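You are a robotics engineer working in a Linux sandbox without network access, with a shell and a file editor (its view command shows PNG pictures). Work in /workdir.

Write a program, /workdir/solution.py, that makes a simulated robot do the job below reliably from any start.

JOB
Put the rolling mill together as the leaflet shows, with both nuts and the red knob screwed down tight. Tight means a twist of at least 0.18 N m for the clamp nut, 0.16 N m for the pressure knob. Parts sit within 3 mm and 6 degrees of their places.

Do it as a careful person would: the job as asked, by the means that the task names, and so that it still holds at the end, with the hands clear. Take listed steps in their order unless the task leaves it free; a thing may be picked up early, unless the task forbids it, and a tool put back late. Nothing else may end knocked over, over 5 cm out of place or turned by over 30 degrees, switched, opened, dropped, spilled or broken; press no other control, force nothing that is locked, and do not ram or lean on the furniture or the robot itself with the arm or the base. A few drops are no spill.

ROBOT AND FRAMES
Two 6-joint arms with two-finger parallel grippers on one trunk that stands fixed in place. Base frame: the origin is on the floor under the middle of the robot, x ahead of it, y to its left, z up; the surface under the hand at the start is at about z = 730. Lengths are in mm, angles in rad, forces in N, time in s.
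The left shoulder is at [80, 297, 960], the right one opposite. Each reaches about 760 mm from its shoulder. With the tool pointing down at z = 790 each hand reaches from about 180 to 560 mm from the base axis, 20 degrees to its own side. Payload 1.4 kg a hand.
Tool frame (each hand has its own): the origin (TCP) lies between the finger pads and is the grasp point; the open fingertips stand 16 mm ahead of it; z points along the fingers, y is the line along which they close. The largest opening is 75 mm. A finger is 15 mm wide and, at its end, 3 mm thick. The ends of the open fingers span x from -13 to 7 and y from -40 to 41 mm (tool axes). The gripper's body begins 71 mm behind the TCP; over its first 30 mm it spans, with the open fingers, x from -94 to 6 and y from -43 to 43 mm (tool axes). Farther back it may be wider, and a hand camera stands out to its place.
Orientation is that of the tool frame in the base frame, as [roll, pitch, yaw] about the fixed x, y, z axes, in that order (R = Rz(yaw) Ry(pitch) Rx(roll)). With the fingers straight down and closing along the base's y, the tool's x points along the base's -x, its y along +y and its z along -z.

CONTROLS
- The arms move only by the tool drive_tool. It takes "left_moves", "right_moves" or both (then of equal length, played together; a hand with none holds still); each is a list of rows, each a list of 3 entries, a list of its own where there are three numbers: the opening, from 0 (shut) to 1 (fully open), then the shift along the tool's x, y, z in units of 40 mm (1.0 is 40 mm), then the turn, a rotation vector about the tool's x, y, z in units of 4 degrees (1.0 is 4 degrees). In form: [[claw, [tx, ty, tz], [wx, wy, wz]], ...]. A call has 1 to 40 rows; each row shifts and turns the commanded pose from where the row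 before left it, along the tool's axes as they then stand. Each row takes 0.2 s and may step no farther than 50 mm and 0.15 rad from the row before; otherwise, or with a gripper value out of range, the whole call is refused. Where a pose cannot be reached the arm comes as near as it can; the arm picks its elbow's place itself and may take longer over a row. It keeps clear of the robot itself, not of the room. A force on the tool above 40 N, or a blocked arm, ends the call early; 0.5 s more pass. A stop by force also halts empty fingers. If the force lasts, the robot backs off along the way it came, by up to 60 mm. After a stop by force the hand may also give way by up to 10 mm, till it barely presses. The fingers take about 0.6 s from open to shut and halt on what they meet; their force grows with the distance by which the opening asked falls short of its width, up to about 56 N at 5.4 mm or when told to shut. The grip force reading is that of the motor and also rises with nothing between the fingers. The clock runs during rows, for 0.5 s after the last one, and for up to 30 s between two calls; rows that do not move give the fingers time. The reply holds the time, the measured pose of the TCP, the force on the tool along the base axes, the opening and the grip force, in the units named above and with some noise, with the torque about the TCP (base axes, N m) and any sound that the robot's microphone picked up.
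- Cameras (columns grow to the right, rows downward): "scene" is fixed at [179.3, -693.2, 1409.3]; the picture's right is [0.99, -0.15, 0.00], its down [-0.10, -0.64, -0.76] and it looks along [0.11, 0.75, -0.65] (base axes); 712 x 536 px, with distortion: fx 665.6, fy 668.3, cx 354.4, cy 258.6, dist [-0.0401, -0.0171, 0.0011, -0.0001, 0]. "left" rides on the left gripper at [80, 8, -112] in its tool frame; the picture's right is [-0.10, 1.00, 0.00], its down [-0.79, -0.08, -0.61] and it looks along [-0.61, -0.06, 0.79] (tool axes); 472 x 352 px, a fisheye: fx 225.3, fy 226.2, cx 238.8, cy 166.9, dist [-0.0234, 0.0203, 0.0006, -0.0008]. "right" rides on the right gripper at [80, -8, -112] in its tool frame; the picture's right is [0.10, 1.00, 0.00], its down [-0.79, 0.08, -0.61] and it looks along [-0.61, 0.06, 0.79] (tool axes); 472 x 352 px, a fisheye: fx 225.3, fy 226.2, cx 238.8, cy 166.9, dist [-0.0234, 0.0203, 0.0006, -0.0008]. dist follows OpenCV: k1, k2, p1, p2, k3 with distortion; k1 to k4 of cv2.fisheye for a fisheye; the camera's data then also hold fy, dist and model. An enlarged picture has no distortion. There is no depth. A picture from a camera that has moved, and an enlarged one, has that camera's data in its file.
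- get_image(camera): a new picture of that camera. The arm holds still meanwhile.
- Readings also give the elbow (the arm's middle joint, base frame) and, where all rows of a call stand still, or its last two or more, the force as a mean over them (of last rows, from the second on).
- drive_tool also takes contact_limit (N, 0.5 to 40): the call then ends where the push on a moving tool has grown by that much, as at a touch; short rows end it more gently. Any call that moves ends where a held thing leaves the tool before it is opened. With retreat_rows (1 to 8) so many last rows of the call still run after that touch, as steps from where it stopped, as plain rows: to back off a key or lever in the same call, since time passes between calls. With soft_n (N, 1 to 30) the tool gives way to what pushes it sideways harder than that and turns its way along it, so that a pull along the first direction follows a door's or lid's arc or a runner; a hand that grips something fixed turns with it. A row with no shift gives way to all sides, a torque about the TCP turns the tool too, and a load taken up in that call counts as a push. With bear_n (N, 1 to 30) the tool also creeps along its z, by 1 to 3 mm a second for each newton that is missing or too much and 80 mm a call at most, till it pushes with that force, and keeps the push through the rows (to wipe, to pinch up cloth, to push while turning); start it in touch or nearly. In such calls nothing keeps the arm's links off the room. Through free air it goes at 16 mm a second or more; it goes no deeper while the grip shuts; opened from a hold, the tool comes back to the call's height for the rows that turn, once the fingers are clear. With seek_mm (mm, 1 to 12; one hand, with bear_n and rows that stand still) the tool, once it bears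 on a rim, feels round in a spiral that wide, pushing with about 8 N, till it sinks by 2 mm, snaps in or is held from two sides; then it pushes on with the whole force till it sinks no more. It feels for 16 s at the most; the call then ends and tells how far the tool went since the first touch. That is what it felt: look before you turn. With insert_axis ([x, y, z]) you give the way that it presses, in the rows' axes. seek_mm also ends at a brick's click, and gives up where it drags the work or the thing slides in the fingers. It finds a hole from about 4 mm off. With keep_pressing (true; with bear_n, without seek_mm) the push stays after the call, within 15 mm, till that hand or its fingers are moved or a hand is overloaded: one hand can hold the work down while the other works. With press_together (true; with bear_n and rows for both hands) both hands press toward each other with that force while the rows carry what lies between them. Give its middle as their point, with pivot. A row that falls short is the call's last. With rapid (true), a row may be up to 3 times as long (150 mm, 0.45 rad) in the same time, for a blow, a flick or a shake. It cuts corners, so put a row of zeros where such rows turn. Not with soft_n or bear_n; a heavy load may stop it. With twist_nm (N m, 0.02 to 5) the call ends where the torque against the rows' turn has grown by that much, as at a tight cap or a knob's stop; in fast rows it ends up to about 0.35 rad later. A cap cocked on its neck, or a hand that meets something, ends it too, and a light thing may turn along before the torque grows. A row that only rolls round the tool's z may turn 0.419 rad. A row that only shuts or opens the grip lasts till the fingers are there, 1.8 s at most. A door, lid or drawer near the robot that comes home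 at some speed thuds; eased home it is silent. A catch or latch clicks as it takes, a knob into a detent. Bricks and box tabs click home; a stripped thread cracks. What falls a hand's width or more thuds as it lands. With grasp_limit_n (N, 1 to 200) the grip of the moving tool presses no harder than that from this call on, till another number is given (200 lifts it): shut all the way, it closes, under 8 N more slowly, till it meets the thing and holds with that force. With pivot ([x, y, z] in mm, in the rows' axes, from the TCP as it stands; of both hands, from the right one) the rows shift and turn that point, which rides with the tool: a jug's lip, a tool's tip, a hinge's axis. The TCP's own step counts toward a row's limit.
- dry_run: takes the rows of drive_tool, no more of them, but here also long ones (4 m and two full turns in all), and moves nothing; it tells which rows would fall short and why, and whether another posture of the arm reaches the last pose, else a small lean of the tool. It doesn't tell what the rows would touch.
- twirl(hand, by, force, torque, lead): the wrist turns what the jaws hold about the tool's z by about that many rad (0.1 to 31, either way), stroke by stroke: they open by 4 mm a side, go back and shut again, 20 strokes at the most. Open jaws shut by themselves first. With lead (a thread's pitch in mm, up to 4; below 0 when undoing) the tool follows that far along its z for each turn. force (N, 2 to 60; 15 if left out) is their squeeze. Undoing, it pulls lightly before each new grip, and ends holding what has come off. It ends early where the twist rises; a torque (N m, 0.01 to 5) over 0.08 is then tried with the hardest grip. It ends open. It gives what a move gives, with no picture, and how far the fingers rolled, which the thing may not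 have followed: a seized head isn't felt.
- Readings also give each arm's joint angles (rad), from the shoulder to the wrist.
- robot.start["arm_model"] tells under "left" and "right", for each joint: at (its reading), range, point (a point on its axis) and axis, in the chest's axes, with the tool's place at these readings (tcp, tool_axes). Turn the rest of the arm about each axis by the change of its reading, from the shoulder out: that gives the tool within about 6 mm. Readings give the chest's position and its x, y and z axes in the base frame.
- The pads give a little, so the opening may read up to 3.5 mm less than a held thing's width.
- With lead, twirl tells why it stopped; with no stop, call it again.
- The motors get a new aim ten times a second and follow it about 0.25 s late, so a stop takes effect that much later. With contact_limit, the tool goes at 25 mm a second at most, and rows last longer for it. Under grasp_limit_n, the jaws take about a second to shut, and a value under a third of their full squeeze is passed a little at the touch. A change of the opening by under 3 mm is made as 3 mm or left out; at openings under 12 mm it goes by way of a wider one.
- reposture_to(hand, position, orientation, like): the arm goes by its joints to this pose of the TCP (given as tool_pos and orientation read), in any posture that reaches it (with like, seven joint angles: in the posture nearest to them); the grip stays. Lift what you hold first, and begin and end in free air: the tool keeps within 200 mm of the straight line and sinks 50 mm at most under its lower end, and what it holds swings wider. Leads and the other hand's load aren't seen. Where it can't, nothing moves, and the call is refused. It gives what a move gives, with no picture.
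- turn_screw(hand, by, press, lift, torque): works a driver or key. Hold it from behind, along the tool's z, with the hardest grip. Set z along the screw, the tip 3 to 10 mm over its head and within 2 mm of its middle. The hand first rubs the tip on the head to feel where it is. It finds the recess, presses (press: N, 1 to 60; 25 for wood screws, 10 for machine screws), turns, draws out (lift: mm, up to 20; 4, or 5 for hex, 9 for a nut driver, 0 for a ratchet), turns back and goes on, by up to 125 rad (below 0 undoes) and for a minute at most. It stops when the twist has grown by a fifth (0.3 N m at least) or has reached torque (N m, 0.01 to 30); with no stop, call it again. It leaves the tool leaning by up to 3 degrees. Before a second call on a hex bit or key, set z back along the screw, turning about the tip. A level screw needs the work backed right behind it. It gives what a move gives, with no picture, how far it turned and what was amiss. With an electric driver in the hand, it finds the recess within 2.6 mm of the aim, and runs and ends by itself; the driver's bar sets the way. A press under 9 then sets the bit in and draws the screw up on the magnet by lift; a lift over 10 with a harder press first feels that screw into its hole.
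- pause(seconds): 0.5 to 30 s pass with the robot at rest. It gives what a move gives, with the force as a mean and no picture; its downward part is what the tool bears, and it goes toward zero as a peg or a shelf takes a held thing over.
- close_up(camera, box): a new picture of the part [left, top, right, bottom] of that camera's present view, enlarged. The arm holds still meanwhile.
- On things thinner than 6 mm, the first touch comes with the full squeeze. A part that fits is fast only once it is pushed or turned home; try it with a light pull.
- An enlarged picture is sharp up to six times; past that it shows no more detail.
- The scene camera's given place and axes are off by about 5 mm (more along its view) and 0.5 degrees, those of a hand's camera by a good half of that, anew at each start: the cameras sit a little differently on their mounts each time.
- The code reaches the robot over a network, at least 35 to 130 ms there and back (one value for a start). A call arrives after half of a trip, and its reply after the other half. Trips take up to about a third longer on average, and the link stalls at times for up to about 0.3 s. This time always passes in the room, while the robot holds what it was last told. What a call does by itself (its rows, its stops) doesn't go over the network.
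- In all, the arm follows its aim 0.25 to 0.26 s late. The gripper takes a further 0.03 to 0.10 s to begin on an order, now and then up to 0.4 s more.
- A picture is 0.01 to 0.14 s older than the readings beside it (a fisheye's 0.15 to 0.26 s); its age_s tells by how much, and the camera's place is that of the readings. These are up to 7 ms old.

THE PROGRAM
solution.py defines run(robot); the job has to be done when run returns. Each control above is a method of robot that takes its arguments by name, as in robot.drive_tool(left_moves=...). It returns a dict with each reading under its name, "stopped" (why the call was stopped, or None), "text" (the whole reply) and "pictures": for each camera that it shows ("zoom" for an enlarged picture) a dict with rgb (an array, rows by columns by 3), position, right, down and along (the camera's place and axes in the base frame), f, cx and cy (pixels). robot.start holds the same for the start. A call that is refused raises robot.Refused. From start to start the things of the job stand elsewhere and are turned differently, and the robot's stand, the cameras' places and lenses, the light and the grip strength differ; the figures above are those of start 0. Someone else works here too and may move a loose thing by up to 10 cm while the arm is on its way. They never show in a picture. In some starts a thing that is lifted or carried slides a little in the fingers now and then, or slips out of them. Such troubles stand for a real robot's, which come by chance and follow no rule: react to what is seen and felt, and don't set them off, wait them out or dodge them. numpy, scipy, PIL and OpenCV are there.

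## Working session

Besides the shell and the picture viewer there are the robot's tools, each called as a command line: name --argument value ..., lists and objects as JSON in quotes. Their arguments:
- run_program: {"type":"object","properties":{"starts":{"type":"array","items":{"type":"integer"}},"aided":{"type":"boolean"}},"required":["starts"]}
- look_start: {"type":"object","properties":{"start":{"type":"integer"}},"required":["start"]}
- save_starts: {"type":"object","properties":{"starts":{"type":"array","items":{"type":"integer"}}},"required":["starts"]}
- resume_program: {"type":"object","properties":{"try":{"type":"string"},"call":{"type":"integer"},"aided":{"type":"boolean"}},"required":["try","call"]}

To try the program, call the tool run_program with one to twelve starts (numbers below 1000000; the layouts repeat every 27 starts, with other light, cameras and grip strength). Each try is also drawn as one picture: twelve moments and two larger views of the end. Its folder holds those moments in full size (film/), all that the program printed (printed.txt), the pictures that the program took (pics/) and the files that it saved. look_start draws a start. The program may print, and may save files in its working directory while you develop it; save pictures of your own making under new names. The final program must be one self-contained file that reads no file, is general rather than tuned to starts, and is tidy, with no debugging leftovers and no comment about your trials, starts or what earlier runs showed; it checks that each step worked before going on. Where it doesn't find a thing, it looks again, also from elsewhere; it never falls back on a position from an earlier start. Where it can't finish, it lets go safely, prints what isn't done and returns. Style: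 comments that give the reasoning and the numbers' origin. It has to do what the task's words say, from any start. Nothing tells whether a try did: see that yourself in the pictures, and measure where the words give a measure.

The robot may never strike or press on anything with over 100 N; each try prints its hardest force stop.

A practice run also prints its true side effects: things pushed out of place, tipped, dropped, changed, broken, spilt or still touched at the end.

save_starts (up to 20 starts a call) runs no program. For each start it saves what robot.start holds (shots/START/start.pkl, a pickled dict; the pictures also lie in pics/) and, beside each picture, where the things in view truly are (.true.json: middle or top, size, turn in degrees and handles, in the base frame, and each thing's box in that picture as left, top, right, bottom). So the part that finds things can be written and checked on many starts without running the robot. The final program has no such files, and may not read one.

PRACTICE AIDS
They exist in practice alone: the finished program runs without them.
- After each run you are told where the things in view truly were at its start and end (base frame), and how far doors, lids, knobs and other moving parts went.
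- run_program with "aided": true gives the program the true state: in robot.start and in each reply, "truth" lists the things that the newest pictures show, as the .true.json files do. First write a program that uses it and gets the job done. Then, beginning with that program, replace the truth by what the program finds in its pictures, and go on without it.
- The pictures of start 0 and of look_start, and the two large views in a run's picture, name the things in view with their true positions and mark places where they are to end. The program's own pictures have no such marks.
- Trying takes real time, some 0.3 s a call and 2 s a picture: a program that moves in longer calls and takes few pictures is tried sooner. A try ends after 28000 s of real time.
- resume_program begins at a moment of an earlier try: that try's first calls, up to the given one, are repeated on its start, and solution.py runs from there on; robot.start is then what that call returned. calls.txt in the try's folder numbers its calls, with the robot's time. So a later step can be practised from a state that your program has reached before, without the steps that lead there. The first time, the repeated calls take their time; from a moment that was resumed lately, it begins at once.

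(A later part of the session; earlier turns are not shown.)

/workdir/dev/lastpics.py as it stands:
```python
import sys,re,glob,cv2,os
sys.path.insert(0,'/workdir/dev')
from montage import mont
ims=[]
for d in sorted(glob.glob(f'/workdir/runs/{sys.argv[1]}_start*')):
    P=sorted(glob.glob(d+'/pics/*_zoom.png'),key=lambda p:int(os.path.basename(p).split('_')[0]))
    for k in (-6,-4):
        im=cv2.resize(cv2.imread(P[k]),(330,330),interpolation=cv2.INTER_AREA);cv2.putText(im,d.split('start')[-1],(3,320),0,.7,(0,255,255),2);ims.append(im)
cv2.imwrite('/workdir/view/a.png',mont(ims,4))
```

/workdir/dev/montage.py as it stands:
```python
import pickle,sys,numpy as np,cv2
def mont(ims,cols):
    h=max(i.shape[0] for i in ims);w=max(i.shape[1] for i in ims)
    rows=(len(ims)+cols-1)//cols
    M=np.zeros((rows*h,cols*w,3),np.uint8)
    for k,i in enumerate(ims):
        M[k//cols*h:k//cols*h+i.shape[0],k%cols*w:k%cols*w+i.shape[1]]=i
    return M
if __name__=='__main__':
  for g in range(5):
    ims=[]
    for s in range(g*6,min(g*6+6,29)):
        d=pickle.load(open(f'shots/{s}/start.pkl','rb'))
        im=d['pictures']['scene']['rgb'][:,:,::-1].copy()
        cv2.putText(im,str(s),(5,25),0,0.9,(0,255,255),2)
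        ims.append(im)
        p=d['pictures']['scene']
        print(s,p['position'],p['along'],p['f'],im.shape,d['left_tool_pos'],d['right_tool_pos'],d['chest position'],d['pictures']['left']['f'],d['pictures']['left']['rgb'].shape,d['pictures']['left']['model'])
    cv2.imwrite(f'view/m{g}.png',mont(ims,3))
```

run_program --starts '[215,216,217,218,219,220]'

```text
start 215: the program ran to its end; ended at 6544 s after 2476 calls; force stops 0; side effects: none; picture: runs/040_start215/film.png
truly, at the start (base frame, mm): short bearing block middle [386.0, 317.0, 748.0], turned -90.0 degrees; short bearing block middle [261.0, 152.0, 748.0], turned 4.0 degrees; tall bearing block middle [399.0, 152.0, 756.0], turned 47.0 degrees; tall bearing block middle [531.0, 206.0, 751.0], turned -48.0 degrees; plain roller middle [495.0, 396.0, 747.0], turned 19.0 degrees; dimpled roller middle [274.0, 356.0, 756.0], turned 75.0 degrees; pressure yoke middle [226.0, -208.0, 752.0], turned 56.0 degrees; bridge plate middle [316.0, -213.0, 752.0], turned -90.0 degrees; steel gear middle [334.0, -116.0, 756.0], turned 108.0 degrees; steel gear middle [211.0, 65.0, 756.0], turned 127.0 degrees; gear guard middle [221.0, -57.0, 789.0], turned -16.0 degrees; hand wheel middle [240.0, 215.0, 749.0], turned -7.0 degrees; feed rest middle [455.0, 223.0, 770.0], turned 7.0 degrees; clamp nut middle [419.0, -325.0, 742.0], turned 0.0 degrees; clamp nut middle [333.0, 123.0, 746.0], turned 30.0 degrees; pressure knob middle [395.0, -104.0, 752.0], turned 169.0 degrees
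truly, at the end (base frame, mm): short bearing block middle [353.0, 22.0, 788.0], turned -89.0 degrees; short bearing block middle [351.0, 110.0, 788.0], turned 91.0 degrees; tall bearing block middle [351.0, 110.0, 815.0], turned 91.0 degrees; tall bearing block middle [353.0, 22.0, 815.0], turned -89.0 degrees; plain roller middle [353.0, 67.0, 791.0], turned -89.0 degrees; dimpled roller middle [352.0, 56.0, 825.0], turned -89.0 degrees; pressure yoke middle [352.0, 65.0, 845.0], turned 91.0 degrees; bridge plate middle [317.0, -201.0, 752.0], turned -90.0 degrees; steel gear middle [354.0, 2.0, 790.0], turned 91.0 degrees; steel gear middle [353.0, 1.0, 825.0], turned 90.0 degrees; gear guard middle [371.0, 203.0, 789.0], turned 150.0 degrees; hand wheel middle [240.0, 227.0, 749.0], turned -40.0 degrees; feed rest middle [455.0, 235.0, 770.0], turned 7.0 degrees; clamp nut middle [419.0, -325.0, 742.0], turned 0.0 degrees; clamp nut middle [444.0, 56.0, 746.0], turned -5.0 degrees; pressure knob middle [396.0, -93.0, 752.0], turned 169.0 degrees
the left arm was stopped: stopped in row 5 (left hand): the held thing left the tool; the commanded pose is now the measured one
the gear guard does not go in
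the gear guard does not go in
the gear guard does not go in
the gear guard does not go in
the gear guard does not go in
the gear guard does not go in
the gear guard does not go in
the gear guard does not go in
the gear guard does not go in
the gear guard does not go in
the gear guard does not go in
the gear guard does not go in
the gear guard does not go in
the gear guard does not go in
the gear guard does not go in
the gear guard does not go in
the gear guard does not go in
the gear guard does not go in
Not done: gear guard, hand wheel, feed rest, bridge plate, clamp nut, clamp nut, pressure knob

start 216: the program ran to its end; ended at 2780 s after 1141 calls; force stops 0; side effects: none; picture: runs/040_start216/film.png
truly, at the start (base frame, mm): short bearing block middle [379.0, 435.0, 739.0], turned 74.0 degrees; short bearing block middle [263.0, 124.0, 748.0], turned -77.0 degrees; tall bearing block middle [517.0, 433.0, 742.0], turned 61.0 degrees; tall bearing block middle [503.0, 149.0, 756.0], turned -61.0 degrees; plain roller middle [293.0, 307.0, 756.0], turned -90.0 degrees; dimpled roller middle [361.0, 296.0, 756.0], turned -90.0 degrees; pressure yoke middle [289.0, -163.0, 752.0], turned -90.0 degrees; bridge plate middle [366.0, -163.0, 752.0], turned -90.0 degrees; steel gear middle [415.0, -299.0, 747.0], turned 123.0 degrees; steel gear middle [230.0, -78.0, 747.0], turned -145.0 degrees; gear guard middle [519.0, -227.0, 789.0], turned -78.0 degrees; hand wheel middle [559.0, 310.0, 749.0], turned -180.0 degrees; feed rest middle [432.0, 245.0, 770.0], turned 175.0 degrees; clamp nut middle [550.0, 40.0, 746.0], turned 138.0 degrees; clamp nut middle [281.0, -262.0, 746.0], turned 87.0 degrees; pressure knob middle [402.0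, -72.0, 752.0], turned -77.0 degrees
truly, at the end (base frame, mm): short bearing block middle [402.0, 39.0, 788.0], turned 89.0 degrees; short bearing block middle [402.0, 128.0, 788.0], turned 90.0 degrees; tall bearing block middle [402.0, 127.0, 815.0], turned -90.0 degrees; tall bearing block middle [402.0, 39.0, 815.0], turned -90.0 degrees; plain roller middle [401.0, 83.0, 791.0], turned -90.0 degrees; dimpled roller middle [402.0, 72.0, 825.0], turned -90.0 degrees; pressure yoke middle [401.0, 83.0, 845.0], turned -90.0 degrees; bridge plate middle [402.0, 83.0, 866.0], turned -90.0 degrees; steel gear middle [402.0, 17.0, 825.0], turned 90.0 degrees; steel gear middle [401.0, 16.0, 790.0], turned 90.0 degrees; gear guard middle [402.0, 12.0, 801.0], turned -90.0 degrees; hand wheel middle [402.0, 152.0, 790.0], turned -90.0 degrees; feed rest middle [353.0, 83.0, 782.0], turned -90.0 degrees; clamp nut middle [423.0, 39.0, 878.0], turned 112.0 degrees; clamp nut middle [381.0, 127.0, 878.0], turned -48.0 degrees; pressure knob middle [402.0, 83.0, 885.0], turned -141.0 degrees
the tall bearing block is not where it was
the left arm was stopped: stopped in row 6 (left hand): the held thing left the tool; the commanded pose is now the measured one
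the hand did not get round the clamp nut
The mill is together, and its nuts and knob are tight.

start 217: the program ran to its end; ended at 2638 s after 1050 calls; force stops 0; side effects: none; picture: runs/040_start217/film.png
truly, at the start (base frame, mm): short bearing block middle [382.0, 393.0, 748.0], turned -81.0 degrees; short bearing block middle [433.0, -41.0, 748.0], turned 95.0 degrees; tall bearing block middle [227.0, 33.0, 756.0], turned 89.0 degrees; tall bearing block middle [444.0, 196.0, 756.0], turned 58.0 degrees; plain roller middle [201.0, 277.0, 756.0], turned 73.0 degrees; dimpled roller middle [311.0, 296.0, 756.0], turned -90.0 degrees; pressure yoke middle [532.0, -322.0, 743.0], turned 31.0 degrees; bridge plate middle [316.0, -163.0, 752.0], turned -90.0 degrees; steel gear middle [590.0, -138.0, 747.0], turned -64.0 degrees; steel gear middle [297.0, -53.0, 756.0], turned 52.0 degrees; gear guard middle [401.0, -218.0, 789.0], turned -90.0 degrees; hand wheel middle [518.0, -6.0, 745.0], turned -180.0 degrees; feed rest middle [232.0, 113.0, 770.0], turned 65.0 degrees; clamp nut middle [434.0, 138.0, 746.0], turned 42.0 degrees; clamp nut middle [530.0, 241.0, 737.0], turned 178.0 degrees; pressure knob middle [432.0, -103.0, 752.0], turned 75.0 degrees
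truly, at the end (base frame, mm): short bearing block middle [352.0, 39.0, 788.0], turned -90.0 degrees; short bearing block middle [352.0, 128.0, 788.0], turned 90.0 degrees; tall bearing block middle [351.0, 127.0, 815.0], turned 90.0 degrees; tall bearing block middle [351.0, 39.0, 815.0], turned 90.0 degrees; plain roller middle [351.0, 84.0, 791.0], turned -90.0 degrees; dimpled roller middle [351.0, 71.0, 825.0], turned -90.0 degrees; pressure yoke middle [352.0, 84.0, 845.0], turned 90.0 degrees; bridge plate middle [352.0, 84.0, 866.0], turned -90.0 degrees; steel gear middle [351.0, 18.0, 790.0], turned 90.0 degrees; gear guard middle [352.0, 12.0, 801.0], turned -90.0 degrees; hand wheel middle [352.0, 153.0, 790.0], turned -90.0 degrees; feed rest middle [302.0, 84.0, 782.0], turned -90.0 degrees; clamp nut middle [372.0, 39.0, 878.0], turned 158.0 degrees; clamp nut middle [330.0, 127.0, 878.0], turned 3.0 degrees; pressure knob middle [352.0, 84.0, 885.0], turned -145.0 degrees
the right arm was stopped: out of reach
The mill is together, and its nuts and knob are tight.

start 218: the program ran to its end; ended at 2809 s after 1172 calls; force stops 0; side effects: none; picture: runs/040_start218/film.png
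truly, at the start (base frame, mm): short bearing block middle [386.0, 402.0, 739.0], turned 90.0 degrees; short bearing block middle [488.0, 10.0, 748.0], turned 95.0 degrees; tall bearing block middle [594.0, 312.0, 747.0], turned 155.0 degrees; tall bearing block middle [231.0, 324.0, 747.0], turned 172.0 degrees; plain roller middle [293.0, 257.0, 756.0], turned -90.0 degrees; dimpled roller middle [361.0, 246.0, 756.0], turned -90.0 degrees; pressure yoke middle [261.0, -66.0, 752.0], turned -110.0 degrees; bridge plate middle [366.0, -213.0, 752.0], turned -90.0 degrees; steel gear middle [450.0, -265.0, 756.0], turned 111.0 degrees; steel gear middle [508.0, -132.0, 756.0], turned -169.0 degrees; gear guard middle [509.0, -56.0, 789.0], turned -66.0 degrees; hand wheel middle [607.0, 160.0, 740.0], turned -118.0 degrees; feed rest middle [459.0, 448.0, 761.0], turned 129.0 degrees; clamp nut middle [516.0, 77.0, 746.0], turned -113.0 degrees; clamp nut middle [602.0, -97.0, 737.0], turned 91.0 degrees; pressure knob middle [553.0, -403.0, 743.0], turned -18.0 degrees
truly, at the end (base frame, mm): short bearing block middle [402.0, -10.0, 788.0], turned 90.0 degrees; short bearing block middle [402.0, 78.0, 788.0], turned 90.0 degrees; tall bearing block middle [402.0, 78.0, 815.0], turned 90.0 degrees; tall bearing block middle [402.0, -11.0, 815.0], turned 90.0 degrees; plain roller middle [402.0, 34.0, 791.0], turned 90.0 degrees; dimpled roller middle [402.0, 23.0, 825.0], turned -90.0 degrees; pressure yoke middle [402.0, 33.0, 845.0], turned -90.0 degrees; bridge plate middle [401.0, 34.0, 866.0], turned -90.0 degrees; steel gear middle [402.0, -31.0, 825.0], turned 90.0 degrees; steel gear middle [402.0, -31.0, 790.0], turned -90.0 degrees; gear guard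 middle [402.0, -38.0, 801.0], turned -90.0 degrees; hand wheel middle [402.0, 102.0, 790.0], turned 90.0 degrees; feed rest middle [353.0, 34.0, 782.0], turned 90.0 degrees; clamp nut middle [423.0, -10.0, 878.0], turned 11.0 degrees; clamp nut middle [381.0, 78.0, 878.0], turned 142.0 degrees; pressure knob middle [401.0, 34.0, 885.0], turned 23.0 degrees
the left arm was stopped: stopped in row 8 (left hand): the held thing left the tool; the commanded pose is now the measured one
the hand did not get round the tall bearing block
the hand did not get round the steel gear
the hand did not get round the steel gear
the hand did not get round the steel gear
the hand did not get round the gear guard
The mill is together, and its nuts and knob are tight.

start 219: the program ran to its end; ended at 3337 s after 1363 calls; force stops 0; side effects: none; picture: runs/040_start219/film.png
truly, at the start (base frame, mm): short bearing block middle [453.0, 463.0, 748.0], turned -124.0 degrees; short bearing block middle [656.0, 457.0, 739.0], turned 96.0 degrees; tall bearing block middle [274.0, 345.0, 751.0], turned 29.0 degrees; tall bearing block middle [648.0, 304.0, 747.0], turned -24.0 degrees; plain roller middle [371.0, 527.0, 752.0], turned -87.0 degrees; dimpled roller middle [541.0, 551.0, 747.0], turned -175.0 degrees; pressure yoke middle [339.0, -63.0, 752.0], turned -90.0 degrees; bridge plate middle [416.0, -63.0, 752.0], turned -90.0 degrees; steel gear middle [532.0, 213.0, 756.0], turned 21.0 degrees; steel gear middle [328.0, 81.0, 756.0], turned 13.0 degrees; gear guard middle [463.0, 34.0, 789.0], turned -15.0 degrees; hand wheel middle [525.0, 355.0, 752.0], turned -18.0 degrees; feed rest middle [449.0, 284.0, 770.0], turned 154.0 degrees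; clamp nut middle [288.0, -44.0, 741.0], turned 83.0 degrees; clamp nut middle [413.0, 40.0, 746.0], turned -116.0 degrees; pressure knob middle [617.0, -120.0, 748.0], turned -27.0 degrees
truly, at the end (base frame, mm): short bearing block middle [454.0, 140.0, 788.0], turned -90.0 degrees; tall bearing block middle [454.0, 140.0, 815.0], turned 90.0 degrees; tall bearing block middle [453.0, 229.0, 815.0], turned 90.0 degrees; plain roller middle [453.0, 184.0, 791.0], turned 91.0 degrees; dimpled roller middle [453.0, 174.0, 825.0], turned -90.0 degrees; pressure yoke middle [453.0, 185.0, 845.0], turned -90.0 degrees; bridge plate middle [453.0, 185.0, 866.0], turned -90.0 degrees; steel gear middle [453.0, 121.0, 825.0], turned -90.0 degrees; gear guard middle [454.0, 112.0, 801.0], turned -90.0 degrees; hand wheel middle [453.0, 253.0, 790.0], turned -90.0 degrees; feed rest middle [404.0, 185.0, 782.0], turned -90.0 degrees; clamp nut middle [475.0, 141.0, 878.0], turned -55.0 degrees; clamp nut middle [432.0, 228.0, 878.0], turned -112.0 degrees; pressure knob middle [453.0, 185.0, 885.0], turned -179.0 degrees
the hand did not get round the short bearing block
the hand did not get round the tall bearing block
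the tall bearing block does not go in
the right arm was stopped: stopped in row 20 (right hand): the held thing left the tool; the commanded pose is now the measured one
the left arm was stopped: stopped in row 5 (left hand): the held thing left the tool; the commanded pose is now the measured one
the left arm was stopped: stopped in row 5 (left hand): the held thing left the tool; the commanded pose is now the measured one
the left arm was stopped: stopped in row 8 (left hand): the held thing left the tool; the commanded pose is now the measured one
The mill is together, and its nuts and knob are tight.

start 220: the program ran to its end; ended at 2774 s after 1106 calls; force stops 0; side effects: none; picture: runs/040_start220/film.png
truly, at the start (base frame, mm): short bearing block middle [292.0, 419.0, 745.0], turned -49.0 degrees; short bearing block middle [295.0, 348.0, 748.0], turned -112.0 degrees; tall bearing block middle [532.0, 58.0, 747.0], turned -93.0 degrees; tall bearing block middle [317.0, 203.0, 756.0], turned 123.0 degrees; plain roller middle [200.0, 125.0, 756.0], turned 83.0 degrees; dimpled roller middle [274.0, 511.0, 747.0], turned 41.0 degrees; pressure yoke middle [225.0, -81.0, 752.0], turned -89.0 degrees; bridge plate middle [316.0, -163.0, 752.0], turned -90.0 degrees; steel gear middle [396.0, -331.0, 747.0], turned 108.0 degrees; steel gear middle [308.0, -40.0, 756.0], turned 75.0 degrees; gear guard middle [505.0, -3.0, 789.0], turned 151.0 degrees; hand wheel middle [528.0, 376.0, 741.0], turned -180.0 degrees; feed rest middle [463.0, 263.0, 770.0], turned 170.0 degrees; clamp nut middle [230.0, -212.0, 746.0], turned 33.0 degrees; clamp nut middle [472.0, -172.0, 746.0], turned -139.0 degrees; pressure knob middle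 [447.0, 69.0, 752.0], turned 18.0 degrees
truly, at the end (base frame, mm): short bearing block middle [353.0, 39.0, 788.0], turned -90.0 degrees; short bearing block middle [353.0, 127.0, 788.0], turned -90.0 degrees; tall bearing block middle [353.0, 39.0, 815.0], turned 90.0 degrees; plain roller middle [353.0, 82.0, 791.0], turned -90.0 degrees; dimpled roller middle [352.0, 72.0, 825.0], turned -90.0 degrees; pressure yoke middle [352.0, 83.0, 845.0], turned -90.0 degrees; bridge plate middle [353.0, 83.0, 866.0], turned -90.0 degrees; steel gear middle [352.0, 18.0, 825.0], turned 90.0 degrees; steel gear middle [353.0, 18.0, 790.0], turned 90.0 degrees; gear guard middle [352.0, 11.0, 801.0], turned -90.0 degrees; hand wheel middle [354.0, 152.0, 790.0], turned -90.0 degrees; feed rest middle [304.0, 84.0, 782.0], turned 90.0 degrees; clamp nut middle [373.0, 39.0, 878.0], turned 108.0 degrees; clamp nut middle [332.0, 127.0, 878.0], turned -98.0 degrees; pressure knob middle [353.0, 83.0, 885.0], turned 115.0 degrees
the hand did not get round the dimpled roller
the left arm was stopped: stopped in row 19 (left hand): the arm was blocked; the commanded pose is now the measured one
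the hand did not get round the dimpled roller
the hand did not get round the dimpled roller
the hand did not get round the dimpled roller
the left arm was stopped: stopped in row 18 (left hand): the arm was blocked; the commanded pose is now the measured one
the right arm was stopped: stopped in row 9 (right hand): the held thing left the tool; the commanded pose is now the measured one
The mill is together, and its nuts and knob are tight.
```

```bash
cd /workdir && md5sum solution.py runs/040_start216/solution.py && timeout 20 python dev/lastpics.py 040
```

```text
7e5af4b4e3927389c9f404951affb3ec  solution.py
7e5af4b4e3927389c9f404951affb3ec  runs/040_start216/solution.py
```

View /workdir/view/a.png

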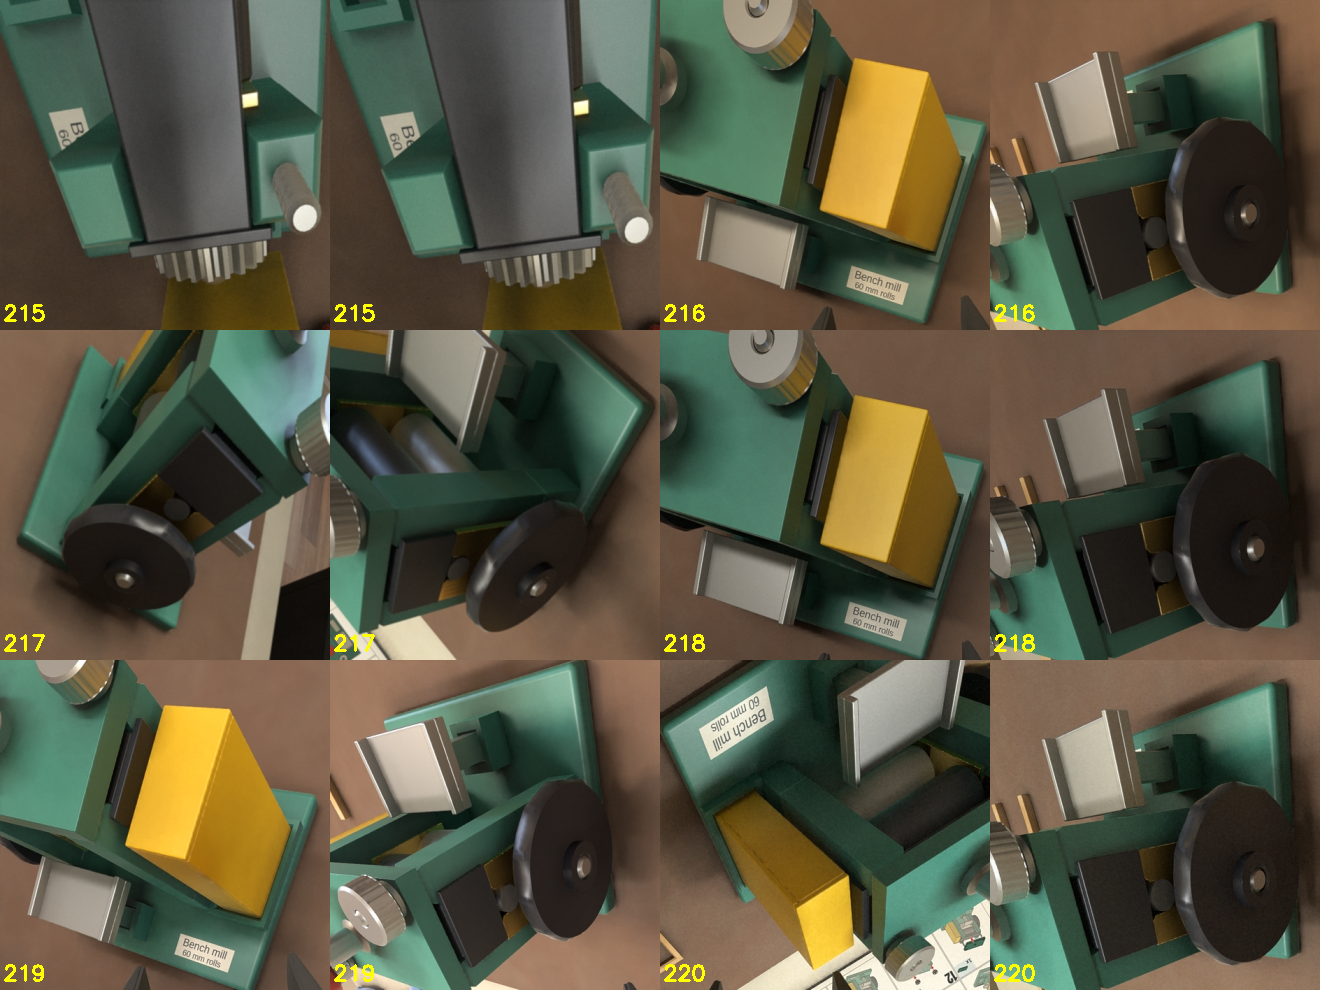

